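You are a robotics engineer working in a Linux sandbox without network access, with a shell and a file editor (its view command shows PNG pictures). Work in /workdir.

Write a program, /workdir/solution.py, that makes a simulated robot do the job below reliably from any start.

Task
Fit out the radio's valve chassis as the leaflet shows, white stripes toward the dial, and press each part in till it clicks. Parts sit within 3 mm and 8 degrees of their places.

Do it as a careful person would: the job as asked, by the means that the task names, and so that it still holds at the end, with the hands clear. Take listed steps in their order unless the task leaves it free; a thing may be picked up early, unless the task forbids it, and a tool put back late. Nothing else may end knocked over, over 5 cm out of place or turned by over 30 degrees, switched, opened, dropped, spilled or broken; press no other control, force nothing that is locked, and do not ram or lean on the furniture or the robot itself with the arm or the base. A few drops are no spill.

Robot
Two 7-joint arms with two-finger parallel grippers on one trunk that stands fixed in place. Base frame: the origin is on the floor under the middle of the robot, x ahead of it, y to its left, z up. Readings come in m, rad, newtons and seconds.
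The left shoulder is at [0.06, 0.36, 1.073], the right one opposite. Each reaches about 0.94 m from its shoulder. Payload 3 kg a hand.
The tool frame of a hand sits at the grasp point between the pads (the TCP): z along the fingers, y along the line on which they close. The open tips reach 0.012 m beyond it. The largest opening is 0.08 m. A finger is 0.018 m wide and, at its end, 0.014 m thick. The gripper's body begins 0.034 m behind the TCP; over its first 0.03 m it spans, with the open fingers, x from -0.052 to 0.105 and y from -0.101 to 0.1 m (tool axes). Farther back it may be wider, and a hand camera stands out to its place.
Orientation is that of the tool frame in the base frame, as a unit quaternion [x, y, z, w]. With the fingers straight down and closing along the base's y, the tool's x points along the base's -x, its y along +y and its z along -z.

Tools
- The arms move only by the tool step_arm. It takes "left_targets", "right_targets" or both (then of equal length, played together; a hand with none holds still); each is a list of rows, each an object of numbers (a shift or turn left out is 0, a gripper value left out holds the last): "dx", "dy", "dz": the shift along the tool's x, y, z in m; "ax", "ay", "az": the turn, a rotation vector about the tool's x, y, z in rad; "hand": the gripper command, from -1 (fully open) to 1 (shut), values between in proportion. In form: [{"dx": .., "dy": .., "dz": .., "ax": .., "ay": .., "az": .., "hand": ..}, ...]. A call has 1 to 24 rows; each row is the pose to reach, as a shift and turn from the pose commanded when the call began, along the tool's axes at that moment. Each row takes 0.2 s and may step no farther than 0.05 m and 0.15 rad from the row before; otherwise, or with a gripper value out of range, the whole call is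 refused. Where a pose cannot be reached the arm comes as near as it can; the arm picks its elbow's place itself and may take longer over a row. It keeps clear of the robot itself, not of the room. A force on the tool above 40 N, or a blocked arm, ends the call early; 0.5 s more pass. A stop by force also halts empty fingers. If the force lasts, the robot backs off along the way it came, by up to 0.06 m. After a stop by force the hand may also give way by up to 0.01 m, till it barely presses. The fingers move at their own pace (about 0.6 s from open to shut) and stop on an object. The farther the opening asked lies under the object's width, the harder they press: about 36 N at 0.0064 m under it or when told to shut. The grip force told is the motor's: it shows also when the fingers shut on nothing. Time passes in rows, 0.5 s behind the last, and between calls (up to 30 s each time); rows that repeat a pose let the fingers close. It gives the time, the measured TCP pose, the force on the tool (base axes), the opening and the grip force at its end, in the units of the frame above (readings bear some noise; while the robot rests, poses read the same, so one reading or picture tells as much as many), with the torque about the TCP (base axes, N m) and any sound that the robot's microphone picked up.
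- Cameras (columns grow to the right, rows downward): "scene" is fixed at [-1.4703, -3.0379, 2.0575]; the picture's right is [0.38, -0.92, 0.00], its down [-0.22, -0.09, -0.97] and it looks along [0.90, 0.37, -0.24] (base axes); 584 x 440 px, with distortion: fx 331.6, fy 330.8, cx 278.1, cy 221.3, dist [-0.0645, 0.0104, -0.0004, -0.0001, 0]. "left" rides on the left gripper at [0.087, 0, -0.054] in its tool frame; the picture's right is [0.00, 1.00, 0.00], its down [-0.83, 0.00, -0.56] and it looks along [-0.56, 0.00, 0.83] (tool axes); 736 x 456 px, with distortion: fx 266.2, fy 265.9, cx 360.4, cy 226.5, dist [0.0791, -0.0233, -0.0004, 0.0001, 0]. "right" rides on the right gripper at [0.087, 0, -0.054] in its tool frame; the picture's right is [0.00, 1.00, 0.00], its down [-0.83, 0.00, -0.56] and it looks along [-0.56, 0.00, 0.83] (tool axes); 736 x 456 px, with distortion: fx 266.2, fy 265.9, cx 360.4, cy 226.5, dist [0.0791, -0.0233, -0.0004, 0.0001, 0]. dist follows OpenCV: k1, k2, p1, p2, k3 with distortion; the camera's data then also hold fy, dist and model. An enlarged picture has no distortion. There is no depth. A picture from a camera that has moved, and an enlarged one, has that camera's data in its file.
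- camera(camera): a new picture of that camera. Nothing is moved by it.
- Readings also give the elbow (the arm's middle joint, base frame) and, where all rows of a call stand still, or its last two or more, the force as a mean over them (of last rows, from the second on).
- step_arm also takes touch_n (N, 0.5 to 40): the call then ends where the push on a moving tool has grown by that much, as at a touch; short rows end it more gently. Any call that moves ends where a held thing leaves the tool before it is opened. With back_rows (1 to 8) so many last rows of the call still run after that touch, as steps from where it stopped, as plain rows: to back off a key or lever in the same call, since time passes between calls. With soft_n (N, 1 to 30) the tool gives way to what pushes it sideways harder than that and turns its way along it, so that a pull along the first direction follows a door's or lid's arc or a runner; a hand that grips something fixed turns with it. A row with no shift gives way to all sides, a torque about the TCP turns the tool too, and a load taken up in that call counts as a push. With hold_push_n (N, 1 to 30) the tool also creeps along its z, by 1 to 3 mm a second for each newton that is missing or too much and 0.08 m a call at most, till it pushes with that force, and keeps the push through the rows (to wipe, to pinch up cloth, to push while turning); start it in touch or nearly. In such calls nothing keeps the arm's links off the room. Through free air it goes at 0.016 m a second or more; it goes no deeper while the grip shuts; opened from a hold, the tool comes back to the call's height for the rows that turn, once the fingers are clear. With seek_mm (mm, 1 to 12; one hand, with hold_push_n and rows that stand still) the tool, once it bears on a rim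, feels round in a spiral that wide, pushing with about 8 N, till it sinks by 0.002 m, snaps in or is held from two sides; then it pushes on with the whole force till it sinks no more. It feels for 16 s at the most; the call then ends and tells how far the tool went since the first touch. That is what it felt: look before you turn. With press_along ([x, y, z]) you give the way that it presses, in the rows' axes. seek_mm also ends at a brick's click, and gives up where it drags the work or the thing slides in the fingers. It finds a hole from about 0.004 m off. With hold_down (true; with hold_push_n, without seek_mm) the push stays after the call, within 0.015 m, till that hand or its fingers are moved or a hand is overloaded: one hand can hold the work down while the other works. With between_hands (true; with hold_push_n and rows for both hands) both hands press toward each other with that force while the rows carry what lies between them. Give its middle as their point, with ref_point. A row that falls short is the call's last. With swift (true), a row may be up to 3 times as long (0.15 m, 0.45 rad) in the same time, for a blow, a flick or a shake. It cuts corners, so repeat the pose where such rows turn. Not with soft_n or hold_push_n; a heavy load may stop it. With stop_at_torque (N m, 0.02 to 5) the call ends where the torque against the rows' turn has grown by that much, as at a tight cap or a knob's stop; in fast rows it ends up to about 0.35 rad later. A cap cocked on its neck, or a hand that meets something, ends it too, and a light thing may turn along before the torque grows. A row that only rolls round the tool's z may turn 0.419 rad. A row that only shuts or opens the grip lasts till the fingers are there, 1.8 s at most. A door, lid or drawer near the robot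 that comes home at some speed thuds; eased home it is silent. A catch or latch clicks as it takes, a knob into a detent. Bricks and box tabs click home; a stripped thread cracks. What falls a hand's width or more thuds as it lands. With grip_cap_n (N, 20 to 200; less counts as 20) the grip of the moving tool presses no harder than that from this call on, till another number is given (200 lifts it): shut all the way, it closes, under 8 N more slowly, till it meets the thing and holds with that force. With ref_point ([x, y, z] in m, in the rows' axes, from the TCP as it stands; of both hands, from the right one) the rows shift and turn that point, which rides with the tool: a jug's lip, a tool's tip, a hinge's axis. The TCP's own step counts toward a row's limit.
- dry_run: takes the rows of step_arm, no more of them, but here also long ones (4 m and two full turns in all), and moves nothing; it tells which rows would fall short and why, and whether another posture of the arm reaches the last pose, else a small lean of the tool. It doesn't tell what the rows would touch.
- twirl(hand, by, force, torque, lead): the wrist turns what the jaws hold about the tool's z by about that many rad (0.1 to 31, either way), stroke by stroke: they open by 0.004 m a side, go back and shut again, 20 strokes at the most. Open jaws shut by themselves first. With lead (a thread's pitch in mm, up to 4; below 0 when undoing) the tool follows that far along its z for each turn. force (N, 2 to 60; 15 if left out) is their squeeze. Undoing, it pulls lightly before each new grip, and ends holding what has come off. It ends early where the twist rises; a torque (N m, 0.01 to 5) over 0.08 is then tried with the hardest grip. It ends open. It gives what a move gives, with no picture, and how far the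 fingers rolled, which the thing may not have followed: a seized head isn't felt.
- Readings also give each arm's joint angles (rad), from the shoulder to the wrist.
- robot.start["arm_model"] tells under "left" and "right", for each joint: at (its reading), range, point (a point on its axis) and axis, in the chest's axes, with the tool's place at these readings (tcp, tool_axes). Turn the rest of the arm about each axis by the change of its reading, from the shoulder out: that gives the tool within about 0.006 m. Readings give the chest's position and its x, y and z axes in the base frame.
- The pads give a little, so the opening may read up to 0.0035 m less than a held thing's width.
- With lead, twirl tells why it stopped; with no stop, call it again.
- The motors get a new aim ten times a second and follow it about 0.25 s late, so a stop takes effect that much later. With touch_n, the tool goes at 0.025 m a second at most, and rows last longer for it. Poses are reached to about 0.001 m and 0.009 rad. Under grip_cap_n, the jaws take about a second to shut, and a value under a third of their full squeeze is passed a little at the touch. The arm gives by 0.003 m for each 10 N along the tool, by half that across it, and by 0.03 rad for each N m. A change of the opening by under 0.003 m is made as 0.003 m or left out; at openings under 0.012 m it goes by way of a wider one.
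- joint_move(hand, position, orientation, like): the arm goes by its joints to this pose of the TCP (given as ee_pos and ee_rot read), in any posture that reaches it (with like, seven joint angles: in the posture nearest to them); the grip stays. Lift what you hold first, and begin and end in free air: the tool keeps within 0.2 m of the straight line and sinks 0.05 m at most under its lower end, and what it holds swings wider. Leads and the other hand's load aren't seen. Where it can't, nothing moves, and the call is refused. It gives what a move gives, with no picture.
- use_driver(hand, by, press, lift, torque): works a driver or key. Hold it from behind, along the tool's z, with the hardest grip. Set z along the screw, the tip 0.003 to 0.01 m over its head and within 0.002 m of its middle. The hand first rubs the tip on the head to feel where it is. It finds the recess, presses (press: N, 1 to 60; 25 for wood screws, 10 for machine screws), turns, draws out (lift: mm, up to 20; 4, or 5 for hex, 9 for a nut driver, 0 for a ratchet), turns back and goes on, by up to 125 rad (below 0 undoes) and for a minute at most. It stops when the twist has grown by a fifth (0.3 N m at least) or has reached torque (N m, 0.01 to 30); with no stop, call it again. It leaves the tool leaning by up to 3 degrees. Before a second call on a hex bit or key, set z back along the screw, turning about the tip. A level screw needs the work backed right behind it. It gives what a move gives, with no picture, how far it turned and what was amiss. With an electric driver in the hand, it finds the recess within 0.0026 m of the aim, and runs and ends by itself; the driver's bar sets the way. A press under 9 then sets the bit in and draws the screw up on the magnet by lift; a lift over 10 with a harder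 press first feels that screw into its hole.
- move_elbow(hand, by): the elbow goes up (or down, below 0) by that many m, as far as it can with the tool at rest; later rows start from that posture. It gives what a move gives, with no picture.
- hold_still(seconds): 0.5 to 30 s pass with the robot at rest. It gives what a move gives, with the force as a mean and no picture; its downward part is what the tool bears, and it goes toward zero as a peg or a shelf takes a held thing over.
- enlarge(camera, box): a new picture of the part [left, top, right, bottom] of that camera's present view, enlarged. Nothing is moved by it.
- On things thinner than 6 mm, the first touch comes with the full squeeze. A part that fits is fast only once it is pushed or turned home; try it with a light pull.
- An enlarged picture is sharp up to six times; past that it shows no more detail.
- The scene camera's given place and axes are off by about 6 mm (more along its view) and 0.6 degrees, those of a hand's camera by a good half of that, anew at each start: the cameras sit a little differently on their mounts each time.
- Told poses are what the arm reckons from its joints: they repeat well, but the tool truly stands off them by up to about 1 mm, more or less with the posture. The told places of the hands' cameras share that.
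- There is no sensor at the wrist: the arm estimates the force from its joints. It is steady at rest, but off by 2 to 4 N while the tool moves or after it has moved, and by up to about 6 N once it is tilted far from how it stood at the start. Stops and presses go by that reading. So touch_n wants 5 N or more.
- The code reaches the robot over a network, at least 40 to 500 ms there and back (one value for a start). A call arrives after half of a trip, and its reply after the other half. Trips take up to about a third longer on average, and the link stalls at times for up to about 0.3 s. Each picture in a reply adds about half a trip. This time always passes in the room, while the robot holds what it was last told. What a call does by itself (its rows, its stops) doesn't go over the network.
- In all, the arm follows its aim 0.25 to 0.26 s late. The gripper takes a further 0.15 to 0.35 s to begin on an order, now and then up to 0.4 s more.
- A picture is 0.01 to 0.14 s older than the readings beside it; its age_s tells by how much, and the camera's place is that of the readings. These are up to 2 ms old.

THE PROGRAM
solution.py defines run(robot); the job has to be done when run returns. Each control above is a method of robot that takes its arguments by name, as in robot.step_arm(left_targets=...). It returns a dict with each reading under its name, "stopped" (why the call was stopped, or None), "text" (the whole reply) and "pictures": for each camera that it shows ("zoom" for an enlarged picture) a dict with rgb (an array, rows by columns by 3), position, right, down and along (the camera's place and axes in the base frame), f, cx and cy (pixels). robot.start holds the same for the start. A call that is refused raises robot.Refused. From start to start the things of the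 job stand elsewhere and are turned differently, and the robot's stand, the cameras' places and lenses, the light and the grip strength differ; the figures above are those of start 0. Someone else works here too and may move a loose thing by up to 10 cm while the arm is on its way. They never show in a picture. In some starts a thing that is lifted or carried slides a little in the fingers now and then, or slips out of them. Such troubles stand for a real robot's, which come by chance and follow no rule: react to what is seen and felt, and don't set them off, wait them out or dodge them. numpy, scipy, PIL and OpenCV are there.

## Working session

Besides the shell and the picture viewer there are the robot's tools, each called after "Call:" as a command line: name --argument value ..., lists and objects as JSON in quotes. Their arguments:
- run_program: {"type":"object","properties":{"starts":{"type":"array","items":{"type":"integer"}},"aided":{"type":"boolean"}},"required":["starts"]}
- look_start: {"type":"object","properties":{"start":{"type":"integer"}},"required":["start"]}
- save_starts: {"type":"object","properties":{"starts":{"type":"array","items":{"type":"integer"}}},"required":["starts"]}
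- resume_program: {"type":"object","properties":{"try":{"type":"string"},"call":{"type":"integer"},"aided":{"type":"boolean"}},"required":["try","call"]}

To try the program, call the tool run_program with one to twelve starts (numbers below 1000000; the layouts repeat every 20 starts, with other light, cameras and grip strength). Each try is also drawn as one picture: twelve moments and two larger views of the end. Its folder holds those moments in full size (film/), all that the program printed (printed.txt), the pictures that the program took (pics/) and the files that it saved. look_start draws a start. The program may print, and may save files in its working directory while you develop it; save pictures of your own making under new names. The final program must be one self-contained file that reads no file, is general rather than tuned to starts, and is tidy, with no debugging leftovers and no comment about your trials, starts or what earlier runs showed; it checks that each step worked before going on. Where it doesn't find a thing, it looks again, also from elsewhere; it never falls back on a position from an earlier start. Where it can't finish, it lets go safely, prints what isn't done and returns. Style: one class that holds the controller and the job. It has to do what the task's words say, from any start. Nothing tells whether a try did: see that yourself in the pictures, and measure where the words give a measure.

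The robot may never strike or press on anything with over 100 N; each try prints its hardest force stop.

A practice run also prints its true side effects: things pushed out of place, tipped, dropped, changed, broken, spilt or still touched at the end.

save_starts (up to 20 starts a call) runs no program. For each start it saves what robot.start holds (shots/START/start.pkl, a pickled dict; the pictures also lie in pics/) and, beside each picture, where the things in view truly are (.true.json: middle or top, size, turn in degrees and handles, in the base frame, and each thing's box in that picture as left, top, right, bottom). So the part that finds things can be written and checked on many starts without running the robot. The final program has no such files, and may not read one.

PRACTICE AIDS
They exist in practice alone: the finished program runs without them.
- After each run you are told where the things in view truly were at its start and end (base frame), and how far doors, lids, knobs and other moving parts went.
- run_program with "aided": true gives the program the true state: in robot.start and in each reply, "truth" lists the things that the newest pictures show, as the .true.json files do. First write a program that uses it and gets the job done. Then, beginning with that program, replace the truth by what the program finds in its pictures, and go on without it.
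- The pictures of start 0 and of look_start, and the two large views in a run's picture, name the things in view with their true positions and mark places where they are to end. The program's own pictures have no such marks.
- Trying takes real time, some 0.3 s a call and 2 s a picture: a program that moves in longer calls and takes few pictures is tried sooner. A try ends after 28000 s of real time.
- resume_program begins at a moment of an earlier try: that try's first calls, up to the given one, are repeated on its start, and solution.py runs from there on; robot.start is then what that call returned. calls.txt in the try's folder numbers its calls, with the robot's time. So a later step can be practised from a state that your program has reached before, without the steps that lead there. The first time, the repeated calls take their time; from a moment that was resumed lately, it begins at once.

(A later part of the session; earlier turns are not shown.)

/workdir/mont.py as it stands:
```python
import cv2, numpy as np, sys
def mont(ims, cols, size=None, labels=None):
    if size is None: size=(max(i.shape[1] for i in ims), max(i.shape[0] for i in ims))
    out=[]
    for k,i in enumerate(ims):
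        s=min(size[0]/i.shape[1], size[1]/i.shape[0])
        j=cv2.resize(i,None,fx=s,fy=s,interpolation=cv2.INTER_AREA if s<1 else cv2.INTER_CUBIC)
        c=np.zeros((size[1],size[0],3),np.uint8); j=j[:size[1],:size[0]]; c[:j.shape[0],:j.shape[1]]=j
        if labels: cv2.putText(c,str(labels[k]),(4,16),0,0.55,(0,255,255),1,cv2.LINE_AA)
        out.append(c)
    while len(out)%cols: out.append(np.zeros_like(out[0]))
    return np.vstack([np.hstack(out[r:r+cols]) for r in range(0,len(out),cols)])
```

```bash
cd /workdir && cat devfoot.py; cat mkdev.sh; cat dropfoot.py; cat t11.py
```

```text
# ======== DEV ========
import pickle, sys, time, traceback
np.set_printoptions(precision=1, suppress=True, linewidth=200)
_f = open('dev.txt', 'w')
def L(*a): print(*a, file=_f, flush=True)
KEY={'gold':'gold radio','red':'red radio','grey':'grey radio','tall':'tall clear','round':'round clear','green':'green coil','orange':'orange coil','blue':'blue capacitor','fuse':'white fuse','back can':'screening can','front can':'screening can'}
def d6(A,B): return offset(B,A)/[MM,MM,MM,DEG,DEG,DEG]
def ps(T): return f'[{T[0,3]*1000:.1f} {T[1,3]*1000:.1f} {T[2,3]*1000:.1f} y{yaw_of(T)/DEG:.1f}]'
class Dev(ChassisFitter):
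    log=[];truth=None;name=None
    def look(s,points,margin):
        o=s.robot.enlarge;r={}
        class W:
            def enlarge(_,**k): r.update(o(**k));return r
        rb=s.robot;s.robot=W()
        try: v=super().look(points,margin)
        finally: s.robot=rb
        s.truth=r.get('truth');s.idx=len(s.log)
        s.log.append(dict(tag=sys._getframe(1).f_code.co_name+' '+str(s.name),h=s.hand,pic=r['pictures']['zoom'],truth=s.truth,tool=s.tool(s.hand),mount=dict(s.mount),chassis=s.chassis,boards=dict(s.boards),loose=dict(s.loose),fitted=list(s.fitted),held=s.held and (s.held.name,s.held.pose)))
        return v
    def err(s,name,T):
        ts=[t for t in s.truth or [] if KEY[name] in t['name']]
        if not ts: return ''
        t=min(ts,key=lambda t:norm(np.array(t['centre'][:2])-T[:2,3]));H=t['foot_top_z'][1]-t['foot_top_z'][0];pin=.016*bool(SHAPES[name].pins)
        c=apply(T,[0,0,H/2-pin])
        return f"err{(c-t['centre'])*1000} yaw{(yaw_of(T)/DEG-t['yaw']-90+180)%360-180:.0f} tilt{t['tilt']}"
    def call(s,control,**k):
        st=super().call(control,**k)
        for l in s.now['text'].split('\n'):
            if 'heard' in l or 'leant' in l or ('stopped' in l and 'as much as was asked' not in l) or ':' not in l: L('   >',l[:150],'t',s.now['time'])
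        return st
    def calibrate(s,*a):
        super().calibrate(*a);L('cal',s.hand,s.mount[s.hand]*1000,ps(s.chassis),'n',s.idx)
    def survey_board(s,b):
        super().survey_board(b);L('board',b,ps(s.boards[b]),'#',s.idx)
    def route(s,name):
        s.name=name;t=time.time();p,(k,T)=super().route(name)
        L(name,p.hand,k,'h',p.height,'yaw %.0f tilt %.0f'%(yaw_of(p.grip@frame(turn=[0,np.pi,0]))/DEG,np.degrees(np.arccos(-p.grip[2,2]))),'merit %.1f'%p.merit,'cpu %.0f'%(time.time()-t),'t',s.now['time']);return p,(k,T)
    def spot(s,view,shape,guess,reach,grip=None):
        T,q=super().spot(view,shape,guess,reach,grip)
        L('  spot#%d'%s.idx,'pocket' if shape is POCKET else '',d6(T,guess)[[0,1,5]],'q%.2f'%q,'' if shape is POCKET else s.err(s.name,T));return T,q
    def fit(s,*a,**k):
        r=super().fit(*a,**k);s.qs=getattr(s,'qs',[])[-3:]+[r[1]];return r
    def measure_held(s,view):
        a=s.held.pose;ok=super().measure_held(view)
        L('  held#%d'%s.idx,d6(s.held.pose,a),'q%.2f'%max(s.qs),s.err(s.name,s.tool(s.hand)@s.held.pose),'w',s.now[s.hand+'_width']);return ok
    def fit_chassis(s,view,guess,socket=None):
        C=super().fit_chassis(view,guess,socket);S=frame(np.r_[SOCKETS[socket or 'red'],0]*MM)
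        L('  chassis',None if C is None else d6(C@S,guess@S)[[0,1,2,5]]);return C
    def push(s,target,force):
        g=super().push(target,force);L('  push',force,'gap %.1f'%(g*1000),s.now[s.hand+'_ft_force']);return g
    def survey(s):
        super().survey()
        s.swing(hand_pose((.66,.13,1.08),0,35*DEG));s.look([1.04,.13,.88],.16)
def run(robot):
    d=Dev(robot)
    try: d.do_job()
    except Exception: print(traceback.format_exc())
    pickle.dump(d.log,open('log.pkl','wb'))
cd /workdir; cat main.py devfoot.py > solution.py; python -m py_compile solution.py

def run(robot):
    d=Dev(robot);rng=np.random.default_rng(int(robot.start['left_ee_pos'][0]*1e4)+int(robot.start['pictures']['left']['rgb'].sum())%1000)
    try:
        ChassisFitter.survey(d)
        A=[rng.choice(['orange','green','blue']),'fuse',rng.choice(['back can','front can'])];B=list(rng.permutation(['round','tall','grey','red','gold']))[:2]
        for name in A+B:
            name=str(name);d.name=name;hand='right' if name in A else 'left'
            try:
                try: p,_=d.route(name)
                except RuntimeError: p=None
                if p is None or p.hand!=hand: p=d.plan(name,hand,d.loose[name],d.loose[name])
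                if p is None: continue
                d.pick(name,p);T=d.tool(hand);h=rng.uniform(.035,.06)
                d.go(raised(T,.025),step=.008);d.go(raised(T,h),step=.02);d.held=None
                T=d.tool(hand);d.move(frame(T[:3,3]+[-.02 if 'can' in name else rng.uniform(0,.02),rng.uniform(-.012,.012),0])@frame(turn=[rng.uniform(-.15,.15),-.3 if 'can' in name else rng.uniform(0,.3),0])@frame(-T[:3,3])@T,touch_n=6)
                d.move(d.tool(hand),opening=d.now[hand+'_width']+.008,rest=6);d.set_jaws(.08)
                for k in range(3): d.overview(at_height(d.loose[name],.78)[:3,3],k,.15)
                t=[t for t in d.truth if KEY[name] in t['name']];L('DROP',name,'h %.0f'%(h*1000),ps(d.loose[name]),[(x['centre'],x['yaw'],x['tilt']) for x in t])
            except RuntimeError as e:
                L('ERR',name,e);d.held=None;d.set_jaws(.08);d.rise()
    except Exception: print(traceback.format_exc())
    pickle.dump(d.log,open('log.pkl','wb'))
from dl import *
st=pickle.load(open(sorted(glob.glob('shots/*/start.pkl'))[0],'rb'))
def show(p): return 'None' if p is None else '%s %s h%d y%d t%d m%.0f'%(p.hand[0],p.kind[:3],round(p.grip[2,3]*1000),round(yaw_of(p.grip@frame(turn=[0,np.pi,0]))/DEG),round(np.degrees(np.arccos(-p.grip[2,2]))),p.merit)
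if __name__=='__main__':
  for r in ['014_start5','014_start11','014_start15','014_start17','014_start18','014_start34','016_start8','016_start9','016_start10','015_start3']:
    l=[l for l in load(r) if l['tag'].startswith('sight')][0];v,_=mk(l);v.robot=SimpleNamespace(start=st);t0=time.time();o=''
    for n in SOCKETS:
        for k in range(3):
            p=v.route(n);o+=f'{n[:2]}:{show(p)}; '
            if p is None or p.kind=='seat': break
            v.loose[n]=p.target
        v.fitted.append(n)
        if len(v.loose)>0: del v.loose[n]
    print(r[9:],'%.0fs'%(time.time()-t0),o,flush=True)
```

```bash
cd /workdir && sed -n 420,800p main.py
```

```text
        """Find the chassis from several sides, and with it how the camera sits on the hand."""
        side, earlier = SIDE[self.hand], len(sightings)
        for back, across, z, yaw, tilt in CALIBRATION_VIEWS:
            x, y = self.chassis[:2, 3]
            self.move(hand_pose((x - back, y + across * side, z), yaw * side * DEG, tilt * DEG), rest=1)
            known = len(sightings) > earlier
            view = self.look(apply(self.chassis, [(0, 0.15, 0), (0, -0.15, 0)]), 0.06 if known else 0.1)
            guess = self.chassis if known else self.search_chassis(view, self.chassis)
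            model, pixels, _ = self.find_holes(view, guess, 7)
            if len(model) < 22:
                continue
            self.chassis = guess
            if self.adjust(sightings + [(view, model, pixels)]):
                sightings.append((view, model, pixels))
            if len(sightings) == earlier + 4:
                return
        raise RuntimeError('the chassis is not seen')

    def search_board(self, view, guess):
        """The wooden board near guess, as a rectangle redder than the table; None if absent."""
        best = (0.2, None)
        for turn in range(-24, 25, 2):
            pose = at_height(guess, PLATE) @ frame(yaw=turn * DEG)
            image, points = self.plan_view(view, pose, (280, 270), 2)
            red = np.log(image + 5) @ [1, -0.5, -0.5]
            if np.isfinite(red).mean() < 0.1:
                break
            wood = np.nan_to_num(np.clip((red - np.nanquantile(red, 0.3)) * 12 - 0.9, 0, 1), nan=0.3)
            core, board, ground = (cv2.boxFilter(wood, -1, (107 + n, 117 + n), normalize=False) for n in (-12, 0, 12))
            score = (board - core - (ground - board)) / 2700 * board / (107 * 117)
            score, points = score[70:-70, 65:-65], points[70:-70, 65:-65]
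            if score.max() > best[0]:
                found = frame(points.reshape(-1, 3)[score.argmax()], yaw_of(pose)) @ frame((0.003, 0, 0))
                best = (score.max(), found)
        return best[1]

    # ---- Finding parts

    @staticmethod
    def outline(shape, eye):
        """Edges of shape that show from eye: points (mm), outward normals, and signs that say
        whether the outside is brighter (1), darker (-1) or either (0)."""
        edges = []

        def add(points, along, outward, sign, radius=0.0):
            normals = unit(np.cross(along, points - eye))
            normals *= np.sign((normals * outward).sum(-1))[:, None]
            edges.append((points + radius * normals, normals, np.full(len(points), sign)))

        def line(start, end, outward, sign, radius=0.0, gap=1.5):
            along = np.subtract(end, start)
            count = max(2, int(norm(along) / gap))
            add(start + np.outer((np.arange(count) + 0.5) / count, along), along, outward, sign, radius)

        def ring(radius, z):
            angle = np.arange(0, 2 * np.pi, 1.5 / radius)
            outward = np.c_[np.cos(angle), np.sin(angle), 0 * angle]
            return outward * radius + UP * z, outward

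        def rim(points, outward, sign):
            add(points, np.cross(UP, outward), outward - UP * 0.1, sign)

        def blocked(points, reach):
            ray = points[:, None] + unit(eye - points)[:, None] * reach[:, None]
            if shape is FUSE:
                return (abs(ray - UP * shape.half[2]) < shape.half - shape.rounding / 2).all(-1).any(1)
            radii, heights = np.transpose(shape.side)
            return (norm(ray[..., :2], axis=-1) < np.interp(ray[..., 2], heights, radii, 0, 0) - 0.25).any(1)

        if shape is POCKET:
            rim(*ring(POCKET_RADIUS, 0), 1)
            return edges[0]
        if shape is FUSE:
            core, axes = shape.half - shape.rounding, np.eye(3)
            for i, one, other in product(range(3), (1, -1), (1, -1)):
                faces = axes[i - 1] * one, axes[i - 2] * other
                middle = UP * shape.half[2] + sum(faces) * core
                if np.prod([(eye - middle) @ face - shape.rounding for face in faces]) < 0:
                    line(middle - axes[i] * core, middle + axes[i] * core, sum(faces), 0, shape.rounding)
        else:
            for (r0, z0), (r1, z1) in zip(shape.side, shape.side[1:]):
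                z, slope = np.arange(z0 + 1, z1 - 0.5, 1.5), (r1 - r0) / (z1 - z0)
                r = r0 + slope * (z - z0)
                cosine = (r + slope * (eye[2] - z)) / norm(eye[:2])
                shows = abs(cosine) < 0.95
                for way in (1, -1):
                    angle = np.arctan2(eye[1], eye[0]) + way * np.arccos(cosine[shows])
                    outward = np.c_[np.cos(angle), np.sin(angle), 0 * angle]
                    add(outward * r[shows, None] + np.outer(z[shows], UP), outward * slope + UP, outward,
                        int(z0 == 0 and shape is not CAN))
                if z1 > 30 and shape is not CAN:
                    points, outward = ring(r1, z1)
                    grazed = ~blocked(points, np.arange(-21, 22, 2.0))
                    rim(points[grazed], outward[grazed], 0)
            for radius, z in shape.rims:
                rim(*ring(radius, z), 0)
        if shape.pins is FOUR_PINS:
            rim(*ring(15.72, 0.55), 1)
            for y in (1.95, -1.95):
                line((-16.3, y, 1), (-16.3, y, 23), (0, y, 0), -1, gap=0.8)
            line((-16.3, -1.95, 23), (-16.3, 1.95, 23), UP, -1, gap=0.8)
        for pin, way in product(shape.pins, (1, -1)):
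            root, across = np.r_[pin, 0], way * unit(np.cross(UP, eye))
            line(root - 13 * UP, root, across, 0, PIN_RADIUS)
            line(root - 13.3 * UP + PIN_RADIUS * across, root - PIN_LENGTH * UP + 0.3 * across, across, 0, gap=1)
        points, normals, signs = (np.concatenate(column) for column in zip(*edges))
        shows = ~blocked(points, np.arange(1, 70, 2.0))
        return points[shows], normals[shows], signs[shows]

    def edges(self, view, shape, pose, features, grip=None):
        """These features of the outline, less what the fingers hide at height grip."""
        points, normals, signs = self.outline(shape, apply(inv(pose), self.eye(view)[:3, 3]) / MM)
        keep = np.select([points[:, 2] < 0, signs < 0], [PINS, STRIPE], BODY) & features > 0
        if grip is not None:
            keep &= abs(points[:, 2] - grip) > 13
        return points[keep], normals[keep], signs[keep]

    @staticmethod
    def contrast(inner, outer, signs):
        step = outer - inner
        return np.nan_to_num(np.maximum(np.where(signs, signs * step.mean(-1), norm(step, axis=-1) / 1.7), 0))

    def pixel_size(self, view, pose):
        return norm(pose[:3, 3] - self.eye(view)[:3, 3]) / view.f / MM

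    def scan(self, view, shape, poses, gap, features, grip=None):
        """Edge evidence for each of the poses, which all show the shape much as the middle one."""
        middle, stride = poses[len(poses) // 2], 1 + len(poses) // 2000
        points, normals, signs = (column[::stride] for column in self.edges(view, shape, middle, features, grip))
        if not len(points):
            return np.zeros(len(poses))
        blur = max(0.8, 0.6 * gap / self.pixel_size(view, middle))
        inner, outer = (self.sample(view, apply(poses, (points + way * gap * normals) * MM), blur) for way in (-1, 1))
        edge = self.contrast(inner, outer, signs) / (np.nan_to_num(inner + outer).mean(-1) / 2 + 30)
        return (edge / (edge + 0.25)).mean(1)

    def match(self, view, shape, pose, window, features, grip):
        """For each outline point in view, the way (mm) to the nearest edge and that edge's strength."""
        points, normals, signs = self.edges(view, shape, pose, features, grip)
        if not len(points):
            return points, normals, *np.zeros((3, 0))
        pixel = self.pixel_size(view, pose)
        count = int(5 * window / pixel) + 3
        t = np.arange(-count, count + 1) * pixel / 2
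        colours = self.sample(view, apply(pose, (points[:, None] + t[:, None] * normals[:, None]) * MM))
        edge = self.contrast(colours[:, :-4], colours[:, 4:], signs[:, None])
        edge /= np.nan_to_num(colours).mean((1, 2))[:, None] + 30
        before, here, after, t = edge[:, :-2], edge[:, 1:-1], edge[:, 2:], t[3:-3]
        peaks = ((here >= before) & (here > after)) * here ** 2 / (here ** 2 + 0.08 ** 2)
        best = np.arange(len(points)), (peaks * np.exp(-0.5 * (t / window) ** 2)).argmax(1)
        between = (before - after) / np.minimum(before - 2 * here + after, -1e-6)
        shifts = t[best[1]] + pixel / 4 * np.clip(between[best], -1, 1)
        return points, normals, shifts, peaks[best], np.isfinite(colours).all((1, 2))

    def fit(self, views, shape, pose, slack, features, grip=None):
        """Draw the outline onto the nearest edges. slack (mm, rad) says how far pose may be off.
        Returns the pose and the share of the outline that lies on an edge."""
        pivot = frame(UP * (grip or 0) * MM)
        guess, prior = pose @ pivot, np.diag(0.25 / np.square(slack))
        for window in np.maximum((2, 1.2, 0.8, 0.5, 0.4, 0.4), self.pixel_size(views[0], pose)):
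            matches = [self.match(view, shape, pose, window, features, grip) for view in views]
            points, normals, shifts, strength, in_view = map(np.concatenate, zip(*matches))
            if len(points) < 10:
                return pose, 0.0
            slopes = np.c_[normals, np.cross(points - pivot[:3, 3] / MM, normals)]
            pull = prior @ (offset(pose @ pivot, guess) / [MM, MM, MM, 1, 1, 1])
            change = np.zeros(6)
            for scale in (1, 0.6, 0.4, 0.3):
                weight = strength / (1 + ((shifts - slopes @ change) / (scale * window)) ** 2) ** 1.5
                change = np.linalg.solve(slopes.T @ (slopes * weight[:, None]) + prior,
                                         slopes.T @ (weight * shifts) + pull)
            pose = pose @ pivot @ frame(change[:3] * MM, turn=change[3:]) @ inv(pivot)
        on_edge = strength * (abs(shifts - slopes @ change) < 1.5 * window)
        return pose, on_edge @ in_view / max(in_view.sum(), 0.6 * len(points))

    def spot(self, view, shape, guess, reach, grip=None):
        """A thing that stands upright within reach mm of guess: its pose and how well it fits."""
        step = 1 if reach < 20 else 2
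        towards = guess[:3, 3] - self.eye(view)[:3, 3]
        facing = np.arctan2(towards[1], towards[0])
        shifts = np.mgrid[-reach:reach + 1:step, -reach:reach + 1:step].reshape(2, -1).T
        poses = np.tile(frame(guess[:3, 3], yaw_of(guess) if shape is FUSE else facing), (len(shifts), 1, 1))
        poses[:, :2, 3] += shifts * MM
        pose = poses[self.scan(view, shape, poses, step, BODY, grip).argmax()]
        if shape.pins:
            turns = np.arange(-72, 73, 3) if shape is not FUSE else np.arange(-24, 25, 3)
            poses = np.array([pose @ frame(yaw=turn * DEG) for turn in turns])
            scores = self.scan(view, shape, poses, 1, BODY if shape is FUSE else STRIPE, grip)
            pose = poses[scores.argmax()] if scores.max() > 0.3 else frame(pose[:3, 3], yaw_of(guess))
        else:
            pose = frame(pose[:3, 3], yaw_of(guess))
        fits = [self.fit([view], shape, start, STANDING, BODY | STRIPE, grip) for start in (guess, pose)]
        pose, quality = max(fits, key=lambda found: found[1] + 0.05 * (found is fits[0]))
        return frame(pose[:3, 3], yaw_of(pose) if shape.pins else yaw_of(guess)), quality

    def measure_held(self, view):
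        """Update how the part sits in the fingers, where it may have slid or swung."""
        held, tool = self.held, self.tool(self.hand)
        shape = SHAPES[held.name]
        features = WHOLE if shape is FUSE or stands(self.loose[held.name]) else BODY
        poses = np.array([tool @ frame(turn=[0, swing * DEG, 0]) @ frame((shift * MM, 0, 0))
                          @ held.pose @ frame(-UP * slide * MM)
                          for slide in np.arange(-3, 28, 1.5) for swing in range(-14, 15, 2)
                          for shift in (-3, 0, 3)])
        poses[len(poses) // 2] = tool @ held.pose
        scores = self.scan(view, shape, poses, 1, features, inv(held.pose)[2, 3] / MM)
        tries = [tool @ held.pose, *poses[np.argsort(-scores)[:3]]]
        fits = [self.fit([view], shape, pose, HELD, features, (inv(pose) @ tool)[2, 3] / MM) for pose in tries]
        pose, quality = max(fits, key=lambda found: found[1] + 0.02 * (found is fits[0]))
        if quality < 0.4:
            return False
        if shape is CAN or features == BODY:
            pose = pose @ frame(yaw=offset(pose, tries[0])[5])
        held.pose = inv(tool) @ pose
        return True

    # ---- The map of the table

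    def seat(self, name):
        z = DECK if SHAPES[name] is CAN else SOCKET_TOP
        return self.chassis @ frame(np.r_[SOCKETS[name], 0] * MM + UP * (z - SOCKET_TOP))

    def store(self, name):
        board, x, y, turn = STORES[name]
        return at_height(self.boards[board] @ frame((x * MM, y * MM, 0), turn * DEG),
                         RACK if SHAPES[name].pins else PLATE)

    def overview(self, place, side, margin=0.25):
        """A picture from high up of the surroundings of a point, from one of three sides."""
        back, across, yaw = OVERVIEWS[side]
        self.swing(hand_pose((min(place[0] - back, 0.74), min(place[1] + across, 0.5), 1.05), yaw * DEG, 0))
        return self.look(place, margin)

    def survey_board(self, board):
        """Find a board; the parts on it go with it."""
        self.use('left' if board == 'valves' else 'right')
        guess = self.boards.get(board, frame((0.74, 0.44 if board == 'valves' else -0.2, PLATE)))
        for attempt in range(3):
            found = self.search_board(self.overview(guess[:3, 3], attempt), guess)
            if found is not None:
                break
        else:
            raise RuntimeError(f'the board of {board} is not seen')
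        if board not in self.boards:
            self.boards[board] = found
            self.loose.update({name: self.store(name) for name in STORES if STORES[name][0] == board})
        elif not near(found, guess, 0.008, 4 * DEG):
            self.boards[board] = found
            for name, pose in self.loose.items():
                if abs(offset(guess, pose)[:2]).max() < 0.11:
                    self.loose[name] = found @ inv(guess) @ pose

    def support(self, points):
        """Height of what lies under each point."""
        heights = np.full(len(points), TABLE)
        for board in self.boards.values():
            x, y, _ = apply(inv(board), points).T
            heights[(abs(x) < 0.115) & (abs(y) < 0.105)] = PLATE
            heights[(abs(x + 0.038) < 0.073) & (abs(y) < 0.1)] = RACK
        x, y, _ = apply(inv(self.chassis), points).T
        heights[(abs(x) < 0.08) & (abs(y) < 0.178)] = DECK
        return heights

    def search_part(self, name):
        """Look for a part that has been moved or has fallen, ever farther from where it was."""
        shape = SHAPES[name]
        self.survey_board(min(self.boards, key=lambda board: norm(offset(self.boards[board], self.loose[name])[:2])))
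        last = self.loose[name]
        for shift in SEARCH_SHIFTS:
            place = np.r_[last[:2, 3] + shift, RACK]
            views = self.views_round(name, place, 0.15)
            fits = [self.locate(views, shape, guess, views[0]) for guess in (last, self.seat(name), self.store(name))]
            if max(quality for _, quality in fits) < 0.65:
                fits += [self.locate(views, shape, guess, view)
                         for view in views for guess in self.candidates(view, shape, place)]
            pose, quality = max(fits, key=lambda found: found[1])
            if quality > 0.48:
                views = self.views_round(name, middle_of(shape, pose), 0.065)
                pose, quality = self.fit_either_way(views, shape, pose)
            if quality > 0.58:
                self.loose[name] = self.resting(shape, pose)
                if stands(pose) and shape.pins is FOUR_PINS:
                    self.find_stripe(name)
                return True
        return False

    def views_round(self, name, place, margin):
        self.use('left' if place[1] > 0 else 'right')
        return [self.cover(self.overview(place, side, margin), name) for side in range(3)]

    @staticmethod
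    def resting(shape, pose):
        """A pose as planning wants it: upright and facing the robot, or lying with x down."""
        if stands(pose):
            return frame(pose[:3, 3], np.arctan(np.tan(yaw_of(pose))) if shape is FUSE else 0)
        if shape is FUSE:
            return pose @ frame(yaw=np.pi * (pose[2, 0] > 0))
        return poses_along(shape, middle_of(shape, pose)[None], pose[:3, 2])[0]

    def find_stripe(self, name):
        """Look at a standing part from all round to see which way its stripe points."""
        foot = self.loose[name][:3, 3]
        poses = [frame(foot, turn * DEG) for turn in range(0, 360, 3)]
        scores = np.zeros(len(poses))
        for yaw in (70, 0, -80, -170):
            self.swing(at_height(frame(foot, yaw * DEG) @ hand_pose((-0.05, 0, 0), 0, 0), 0.99))
            view = self.cover(self.look(foot + UP * 0.02, 0.04), name)
            scores += [self.scan(view, SHAPES[name], pose[None], 1.2, STRIPE)[0] ** 2 for pose in poses]
        self.loose[name] = poses[scores.argmax()]

    def candidates(self, view, shape, place):
        """The likeliest poses round a point in which one picture shows a fallen part or a moved can."""
        spots = place + np.mgrid[-135:136:3, -135:136:3, 0:1].reshape(3, -1).T * MM
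        spots[:, 2] = self.support(spots)
        stances = [(frame(yaw=turn * DEG)[:3, 0], half_thickness(shape)) for turn in range(0, 360, 10)]
        if shape is CAN:
            stances.append((UP, CAN.side[-1][1] / 2))
        poses = []
        for axis, height in stances:
            middles = spots + UP * height * MM
            poses.append(poses_along(shape, middles, axis, -UP if shape is FUSE else middles - self.eye(view)[:3, 3]))
        scores = np.array([self.scan(view, shape, stack, 2.5, fallen_features(shape, stack[0]))
                           for stack in poses])
        merits, found = scores.max(0) - 0.6 * scores.mean(0) - norm(spots - place, axis=1), []
        for _ in range(12):
            best = merits.argmax()
            found.append(poses[scores[:, best].argmax()][best])
            merits[norm(spots - spots[best], axis=1) < 0.022] = -1
        return found

    def locate(self, views, shape, pose, seen_in):
        """Fit a part in any stance to several pictures, from a guess that is unsure in depth."""
        noise = np.random.default_rng(0)
        for depth, across, gap in ((16, 2, 3), (5, 2.5, 2), (2, 1.5, 1.5)):
            ends = apply(pose, np.outer([0, shape.side[-1][1] * MM], UP))
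            shifts = noise.normal(size=(2001, 2, 1)) * depth * unit(ends - self.eye(seen_in)[:3, 3])
            shifts += noise.normal(size=shifts.shape) * across
            shifts[len(shifts) // 2] = 0
            ends = ends + shifts * MM
            poses = poses_along(shape, ends.mean(1), unit(ends[:, 1] - ends[:, 0]), pose[:3, 0])
            pose = poses[sum(self.scan(view, shape, poses, gap, fallen_features(shape, pose)) for view in views).argmax()]
        return self.fit_either_way(views, shape, pose)

    def fit_either_way(self, views, shape, pose):
        middle = frame(middle_of(shape, np.eye(4)))
        starts = [pose @ middle @ frame(turn=[turn * DEG, 0, 0]) @ inv(middle)
                  for turn in range(0, 360, 90 if shape is FUSE else 180)]
        fits = [self.fit(views, shape, start, LYING, fallen_features(shape, start)) for start in starts]
        return max(fits, key=lambda found: found[1] + 0.03 * stands(found[0]))

    def places(self):
        return {**self.loose, **{name: self.seat(name) for name in self.fitted}}

    # ---- Planning a grip

    @staticmethod
    def box_points(low, high, gap=10):
        """Points on the top and the sides of a box."""
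        axes = [np.linspace(a, b, int((b - a) / gap) + 2) for a, b in zip(low, high)]
        points = np.stack(np.meshgrid(*axes), -1).reshape(-1, 3)
        return points[(points[:, :2] == low[:2]).any(1) | (points == high).any(1)] * MM

    def skin(self, shape):
        if shape is FUSE:
            return self.box_points((-8, -17, 0), (8, 17, 32))
        radii, heights = np.transpose(shape.side)
        z = np.unique(np.r_[np.arange(0, heights[-1], 8), heights])
        ring = np.exp(1j * np.arange(16) * np.pi / 8) * np.interp(z, heights, radii)[:, None]
        return np.c_[ring.real.ravel(), ring.imag.ravel(), np.repeat(z, 16)] * MM

    def other_parts(self, but):
        return np.vstack([apply(pose, self.skin(SHAPES[name])) for name, pose in self.places().items() if name != but])

    def obstacles(self, but):
        chassis = [self.box_points((10, -166, -18), (74, -106, 37)),
                   self.box_points((-80, -178, -40), (80, 178, -18), 14)]
        chassis += [self.box_points((x - 16, y - 16, -18), (x + 16, y + 16, 0)) for x, y in SOCKETS.values()]
        points = [apply(self.chassis, np.vstack(chassis))]
        points += [apply(board, self.box_points((-111, -100, 10), (35, 100, 20), 14)) for board in self.boards.values()]
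        return np.vstack(points + [self.other_parts(but)])
```

```bash
cd /workdir && sed -n 800,1141p main.py; cat dl.py
```

```text
    @staticmethod
    def opening(shape):
        return (2 * max(radius for radius, _ in shape.side) + 12) * MM

    @staticmethod
    def clearance(points, tool, boxes):
        """Least distance from the points to boxes in the tool frame."""
        local = apply(inv(tool), points)
        local = local[(abs(local - [0.03, 0, -0.06]) < [0.1, 0.12, 0.09]).all(1)]
        outside = abs(local[:, None] - boxes.mean(1)) - abs(boxes[:, 1] - boxes[:, 0]) / 2
        return (norm(np.maximum(outside, 0), axis=2) + np.minimum(outside.max(2), 0)).min(initial=0.05)

    def ease(self, hand, tool, shape, points):
        """Merit of a tool pose by the room round the open gripper and the reach to spare."""
        axis = tool[:3, 2]
        wrist = tool[:3, 3] - 0.207 * axis
        span = wrist - [0.06, 0.36 * SIDE[hand], 1.073]
        reach = 0.719 - np.hypot(span @ axis, norm(np.cross(span, axis)) - 0.088)
        if reach < 0.012 or wrist[1] > ARM_LIMIT_Y:
            return None
        finger = FINGER_BOXES + [0, self.opening(shape) / 2, 0]
        boxes = np.vstack([PALM_BOXES, finger, finger * [1, -1, 1]])
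        corners = apply(tool, np.vstack([boxes[:, ends, range(3)] for ends in product((0, 1), repeat=3)]))
        room = min(self.clearance(points, tool, boxes), (corners[:, 2] - self.support(corners)).min())
        return np.array([min(room, 0.009) / MM, min(reach, 0.04) * 200]) if room > 0.002 else None

    def posture(self, hand, tool):
        """Joint angles, well within their ranges, that give a tool pose; None if there are none."""
        start = self.robot.start
        arm = {key: np.array(value) for key, value in start['arm_model'][hand].items()}
        flange = frame(arm['tcp'], turn=Rotation.from_matrix(arm['tool_axes'].T).as_rotvec())

        def misses(angles):
            pose, joints = frame(start['chest position']), []
            for point, turn in zip(arm['point'], arm['axis'] * (angles - arm['at'])[:, None]):
                joints.append(apply(pose, point))
                pose = pose @ frame(point, turn=turn) @ frame(-point)
            beyond = np.maximum((np.array(joints)[3:5, 1:] - [ARM_LIMIT_Y, ARM_LIMIT_Z]) * [1, -1], 0)
            return np.r_[offset(pose @ flange, tool) * [1, 1, 1, 0.3, 0.3, 0.3], beyond.ravel() * 0.2,
                         (angles - EASY_POSTURE) * 0.003]

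        for twist in (0, 1.6, -1.6):
            result = least_squares(misses, np.add(EASY_POSTURE, [0, 0, 0, 0, twist, 0, 0]), ftol=0.01, max_nfev=40,
                                   bounds=(arm['range'] + [0.15, -0.15]).T)
            if norm(result.fun[:-7]) < 0.002:
                return result.x
        return None

    def grips(self, shape, upright):
        """Ways to take a standing or a lying part: tool poses in its frame, with their merits."""
        if upright:
            choices, yaws = product(shape.grips, range(5, 51, 5), [0], [0]), range(-50, 51, 10)
        else:
            choices, yaws = product((*shape.grips, 13), range(40, 121, 10), (0, 3, 6, 9, 12), (0, 1)), (-20, 0, 20)
        own = self.skin(shape)
        for height, tilt, rise, flip in choices:
            grip = hand_pose((-rise * MM, 0, height * MM), 0, tilt * DEG) @ frame(yaw=flip * np.pi)
            merit = -abs(tilt - (30 if upright else 70)) / 20 - abs(height - shape.grips[0]) / 10 - rise * 0.7
            if self.clearance(own, grip, PALM_BOXES) > 0.003:
                for yaw in [0] if shape is FUSE else yaws:
                    yield frame(yaw=yaw * DEG) @ grip, merit - abs(yaw) / 50

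    def plan(self, name, source, targets):
        """The best trip from source to one of the targets (kind, pose), or None."""
        shape, points, trips = SHAPES[name], self.obstacles(name), []
        for hand, (grip, merit) in product(SIDE, self.grips(shape, stands(source))):
            _, down, along = apply(inv(grip @ self.lens[hand].on_tool), -UP * 0.06)
            if targets and stands(targets[0][1]) and (grip[2, 0] > 0 or abs(down) > 0.8 * along):
                continue  # the camera would not see where the part goes
            start = self.ease(hand, source @ grip, shape, points)
            for kind, target in [] if start is None else targets:
                end = self.ease(hand, target @ grip, shape, points)
                if end is not None:
                    trips.append(SimpleNamespace(hand=hand, grip=grip, kind=kind, target=target,
                                                 merit=merit + np.minimum(start, end).sum() + (hand == 'left')))
        trips.sort(key=lambda trip: -trip.merit)
        for _ in range(25):
            if not trips:
                break
            best = trips.pop(0)
            best.postures = [self.posture(best.hand, end @ best.grip) for end in (source, best.target)]
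            if best.postures[0] is None:
                trips = [trip for trip in trips if trip.hand != best.hand or not near(trip.grip, best.grip, 1, 0.05)]
            elif best.postures[1] is not None:
                return best
        return None

    def route(self, name):
        """The next trip. A standing part goes to its seat and a lying one is stood up; where no
        hand can do that at once, the part is first put where one can."""
        source = self.loose[name]
        if stands(source):
            goals, stops = [('seat', self.seat(name))], self.stands_for(name, [-10])
        else:
            goals, stops = self.stands_for(name, range(-75, 76, 25)), self.beds_for(name)
        trip = self.plan(name, source, goals)
        if trip:
            return trip
        for kind, place in stops:
            trip = self.plan(name, source, [(kind, place)])
            if trip and self.plan(name, place, goals):
                return trip
        return None

    def vacant(self, name, places):
        others, own = self.other_parts(name)[:, :2], self.skin(SHAPES[name])[::5]
        return [(kind, place) for kind, place in places
                if norm(apply(place, own)[:, None, :2] - others, axis=2).min() > 0.012]

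    def stands_for(self, name, yaws):
        """Free places where a part can stand."""
        spots = [('pocket', self.store(other)[:3, 3]) for other in STORES if SHAPES[other].pins]
        if SHAPES[name] is CAN:
            spots.append(('flat', np.r_[apply(self.chassis, (-0.15, -0.11, 0))[:2], TABLE]))
        return self.vacant(name, [(kind, frame(spot, yaw * DEG)) for kind, spot in spots for yaw in yaws])

    def beds_for(self, name):
        """Free places in front of the chassis where a part can lie, its foot away from the robot."""
        shape = SHAPES[name]
        middles = np.array([(0.605, self.chassis[1, 3] + y, TABLE + half_thickness(shape) * MM) for y in (0, -0.08)])
        return self.vacant(name, [('bed', pose) for turn in (180, 160, -160)
                                  for pose in poses_along(shape, middles, frame(yaw=turn * DEG)[:3, 0])])

    # ---- Handling a part

    def check_grip(self):
        if self.held and self.now[f'{self.hand}_width'] < 0.008:
            self.loose[self.held.name][:2, 3] = (self.tool(self.hand) @ self.held.pose)[:2, 3]
            self.held = None
            raise RuntimeError('it slipped out of the fingers')

    def sight(self, name, guess, reach, grip=None):
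        """Look closely at a part that stands or lies near guess."""
        shape = SHAPES[name]
        top = shape.side[-1][1] if grip is None else grip
        view = self.look(apply(guess, [(0, 0, 0), (0, 0, top * MM)]), 0.034)
        if stands(guess):
            pose, quality = self.spot(view, shape, guess, reach, grip)
        else:
            pose, quality = self.fit([view], shape, guess, RESTING, fallen_features(shape, guess))
        if quality < 0.35:
            raise RuntimeError('it is not where it was expected')
        return pose

    def pick(self, name, trip):
        shape, height = SHAPES[name], trip.grip[2, 3] / MM
        self.use(trip.hand)
        tool = self.loose[name] @ trip.grip
        behind = frame(unit(tool[:3, 0] * [1, 1, 0]) * 0.04) @ tool
        self.swing(at_height(behind, TRAVEL_HEIGHT), trip.postures[0])
        top = apply(self.loose[name], self.skin(shape))[:, 2].max()
        self.go(at_height(behind, max(top + 0.06, 0.95)), opening=self.opening(shape), rest=1)
        self.loose[name] = self.sight(name, self.loose[name], 14)
        tool = self.loose[name] @ trip.grip
        self.go(at_height(tool, self.tool(self.hand)[2, 3]))
        self.go(tool, step=0.01, touch_n=8)
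        self.loose[name] = self.sight(name, self.loose[name], 5, height)
        self.settle(self.loose[name] @ trip.grip)
        width = self.set_jaws(0)
        radii, heights = np.transpose(shape.side)
        if abs(width / MM - 2 * np.interp(height, heights, radii)) > 8:
            raise RuntimeError('the fingers did not close on it')
        self.held = SimpleNamespace(
            name=name, pose=inv(self.tool(self.hand)) @ self.loose[name], posture=trip.postures[0])

    def lift(self):
        tool = self.tool(self.hand)
        self.go(raised(tool, 0.025), step=0.008)
        self.go(raised(tool, CARRY_HEIGHT - (tool @ self.held.pose)[2, 3]), step=0.02)

    def aim(self, kind, target, height):
        """Hold the part upright at height over its target, as one picture shows both."""
        name = self.held.name
        for _ in range(4):
            self.go(raised(target, height) @ inv(self.held.pose), step=0.01, rest=1, touch_n=8)
            view = self.look([target[:3, 3], self.tool(self.hand)[:3, 3] - UP * 0.012], 0.024)
            if not self.measure_held(view):
                raise RuntimeError('it is not seen in the fingers')
            if kind == 'seat':
                chassis = self.fit_chassis(view, self.chassis, name)
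                if chassis is None:
                    raise RuntimeError('its socket is not seen')
                self.chassis = chassis
                target = self.seat(name)
            elif kind == 'pocket':
                target, quality = self.spot(view, POCKET, target, 10)
                if quality < 0.35:
                    raise RuntimeError('the pocket is not seen')
            if near(self.tool(self.hand) @ self.held.pose, raised(target, height), 0.003, 2 * DEG):
                break
        return target

    def gap_over(self, target):
        return (self.tool(self.hand) @ self.held.pose)[2, 3] - target[2, 3]

    def push(self, target, force):
        """Straight down, a little past the target, till the push reaches force."""
        tool = self.tool(self.hand)
        self.move(raised(tool, -self.gap_over(target) - 0.002 - force * 0.0007), step=0.002, touch_n=force)
        self.check_grip()
        return self.gap_over(target)

    def lower(self, kind, target, posture):
        """Bring the held part over its target and let it down into it."""
        shape = SHAPES[self.held.name]
        above = at_height(target, CARRY_HEIGHT) @ inv(self.held.pose)
        if norm(offset(self.tool(self.hand), above)[3:]) > 65 * DEG:
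            self.swing(at_height(above, TURN_HEIGHT), posture)
        self.go(above, step=0.03)
        if kind == 'bed':
            self.go(raised(target, 0.02) @ inv(self.held.pose), step=0.01, touch_n=8)
            self.push(target, 5)
            return target
        onto_coil = shape is CAN and kind == 'seat'
        if onto_coil:
            target = self.aim(kind, target, 0.1)
        entered = 0.003 if kind != 'seat' else 0.007 if onto_coil else 0.012
        for dx, dy in ((0, 0), (0, 0), (1, 0), (-1, 0), (0, 1), (0, -1), (2, 0), (-2, 0)):
            target = self.aim(kind, target, 0.03 if onto_coil else 0.06 if shape is CAN else 0.042)
            self.settle(target @ frame((dx * 0.0012, dy * 0.0012, 0.02)) @ inv(self.held.pose))
            if self.push(target, 6) < entered or self.push(target, 10) < entered:
                return target
        raise RuntimeError('it does not go in')

    def press_home(self, seat):
        for force in (22, 28, 34):
            self.push(seat, force)
            if self.clicked:
                return

    def release(self):
        name, pose = self.held.name, self.tool(self.hand) @ self.held.pose
        self.loose[name] = frame(pose[:3, 3], yaw_of(pose)) if stands(pose) else pose
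        self.held = None
        self.set_jaws(self.opening(SHAPES[name]))

    def carry(self, name, trip):
        """One trip of a part. Returns whether it is home."""
        kind, target = trip.kind, trip.target
        in_socket = near(self.loose[name], self.seat(name), 0.006, 10 * DEG)
        self.pick(name, trip)
        self.clicked = False
        if not in_socket:
            self.lift()
            target = self.lower(kind, target, trip.postures[1])
        if kind == 'seat':
            self.press_home(target)
        gap, grip = self.gap_over(target), inv(self.held.pose)[2, 3] / MM
        self.release()
        if kind != 'bed':
            self.loose[name] = self.sight(name, target, 5, grip)
        self.go(raised(self.tool(self.hand), 0.03), step=0.01)
        self.rise()
        if kind != 'seat':
            return False
        if not (self.clicked or (in_socket and gap < 0.0015)):
            raise RuntimeError('it did not click')
        if not near(self.loose[name], target, 0.003, 8 * DEG):
            raise RuntimeError('it does not sit right')
        return True

    def put_back(self):
        """Set the held part down where it was taken from."""
        name = self.held.name
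        source = self.loose[name]
        kind = 'bed' if not stands(source) else 'pocket' if SHAPES[name].pins else 'flat'
        try:
            self.lift()
            self.lower(kind, source, self.held.posture)
        except RuntimeError:
            if self.held:
                self.push(source, 6)
        if self.held:
            self.release()

    def survey_chassis(self):
        self.use('left')
        for side in range(3):
            view = self.overview(self.chassis[:3, 3], side)
            chassis = self.fit_chassis(view, self.search_chassis(view, self.chassis))
            if chassis is not None:
                self.chassis = at_height(chassis, SOCKET_TOP)
                return

    def fit_part(self, name):
        for _ in range(10):
            try:
                if name in self.unsure:
                    self.survey_chassis()
                    if not self.search_part(name):
                        print(f'{name}: it is not found')
                        return
                trip = self.route(name)
                if trip is None:
                    print(f'{name}: no hand can get at it')
                    return
                if stands(self.loose[name]):
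                    self.unsure.discard(name)
                if self.carry(name, trip):
                    self.fitted.append(name)
                    del self.loose[name]
                    return
            except (RuntimeError, self.robot.Refused) as trouble:
                print(f'{name}: {trouble}')
                if self.held:
                    self.put_back()
                if self.hand:
                    self.set_jaws(self.opening(SHAPES[name]))
                    self.rise()
                self.unsure.add(name)

    def survey(self):
        sightings = []
        for hand in SIDE:
            self.use(hand)
        for hand, board in (('right', 'coils'), ('left', 'valves')):
            self.use(hand)
            self.swing(hand_pose((0.62, 0.12 + 0.2 * SIDE[hand], 1.05), 0, 0))
            self.set_jaws(0.08)
            self.calibrate(sightings)
            self.survey_board(board)

    def do_job(self):
        for _ in range(3):
            try:
                self.survey()
            except (RuntimeError, self.robot.Refused) as trouble:
                print(f'survey: {trouble}')
                continue
            # A part that cannot be had in its turn gets another when the others are out of the way.
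            for name in 2 * list(SOCKETS):
                if name in self.loose and COVERED.get(name) not in self.loose:
                    self.fit_part(name)
            break
        self.park()
        missing = [name for name in SOCKETS if name not in self.fitted]
        print('Not fitted: ' + ', '.join(missing) if missing else 'All parts are fitted.')


def run(robot):
    ChassisFitter(robot).do_job()
import pickle,glob,numpy as np,cv2,sys,time,collections
from mont import mont
import main
from main import *
np.set_printoptions(precision=1,suppress=True,linewidth=200)
KEY={'gold':'gold radio','red':'red radio','grey':'grey radio','tall':'tall clear','round':'round clear','green':'green coil','orange':'orange coil','blue':'blue capacitor','fuse':'white fuse','back can':'screening can','front can':'screening can'}
def load(r): return pickle.load(open(f'/workdir/runs/{r}/log.pkl','rb'))
def bgr(l,gam=.7): return np.ascontiguousarray((255*(l['pic']['rgb'][::-1,::-1,::-1]/255)**gam).astype(np.uint8))
def tr(l,name): return [t for t in l['truth'] or [] if KEY.get(name,name) in t['name'] and t['centre'][2]>.7]
def mk(l):
    v=ChassisFitter.__new__(ChassisFitter)
    v.mount=dict(l['mount']);v.chassis=l['chassis'];v.boards=dict(l['boards']);v.loose=dict(l['loose']);v.fitted=list(l['fitted']);v.hand=l['h']
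    v.held=l['held'] and SimpleNamespace(name=l['held'][0],pose=l['held'][1]);v.tool=lambda h:l['tool']
    w=v.view_of(l['h'],l['pic']);v.lens={h:SimpleNamespace(on_tool=inv(l['tool'])@w.told) for h in SIDE}
    return v,w
def d6(A,B): return offset(B,A)/[MM,MM,MM,DEG,DEG,DEG]
def dots(v,w,P,im=None,k=1,col=(0,255,0),gam=.7):
    if im is None: im=cv2.resize((255*(w.rgb[...,::-1]/255)**gam).astype(np.uint8),None,fx=k,fy=k,interpolation=cv2.INTER_CUBIC)
    for a in (v.project(w,P)+.5)*k-.5: cv2.circle(im,tuple(int(np.clip(x,-1e4,1e4)*8) for x in a),9,col,-1,cv2.LINE_AA,3)
    return im
def flip(im): return np.ascontiguousarray(im[::-1,::-1])
def draw(v,w,shape,T,feat=1,grip=None,k=2,pad=30):
    P=apply(T,v.edges(w,shape,T,feat,grip)[0]*MM);im=dots(v,w,P,k=k);uv=v.project(w,P)
    lo=np.clip(uv.min(0)*k-pad,0,np.array(im.shape[1::-1])-50).astype(int);hi=np.maximum(uv.max(0)*k+pad,lo+50).astype(int)
    return flip(im[lo[1]:hi[1],lo[0]:hi[0]])
```

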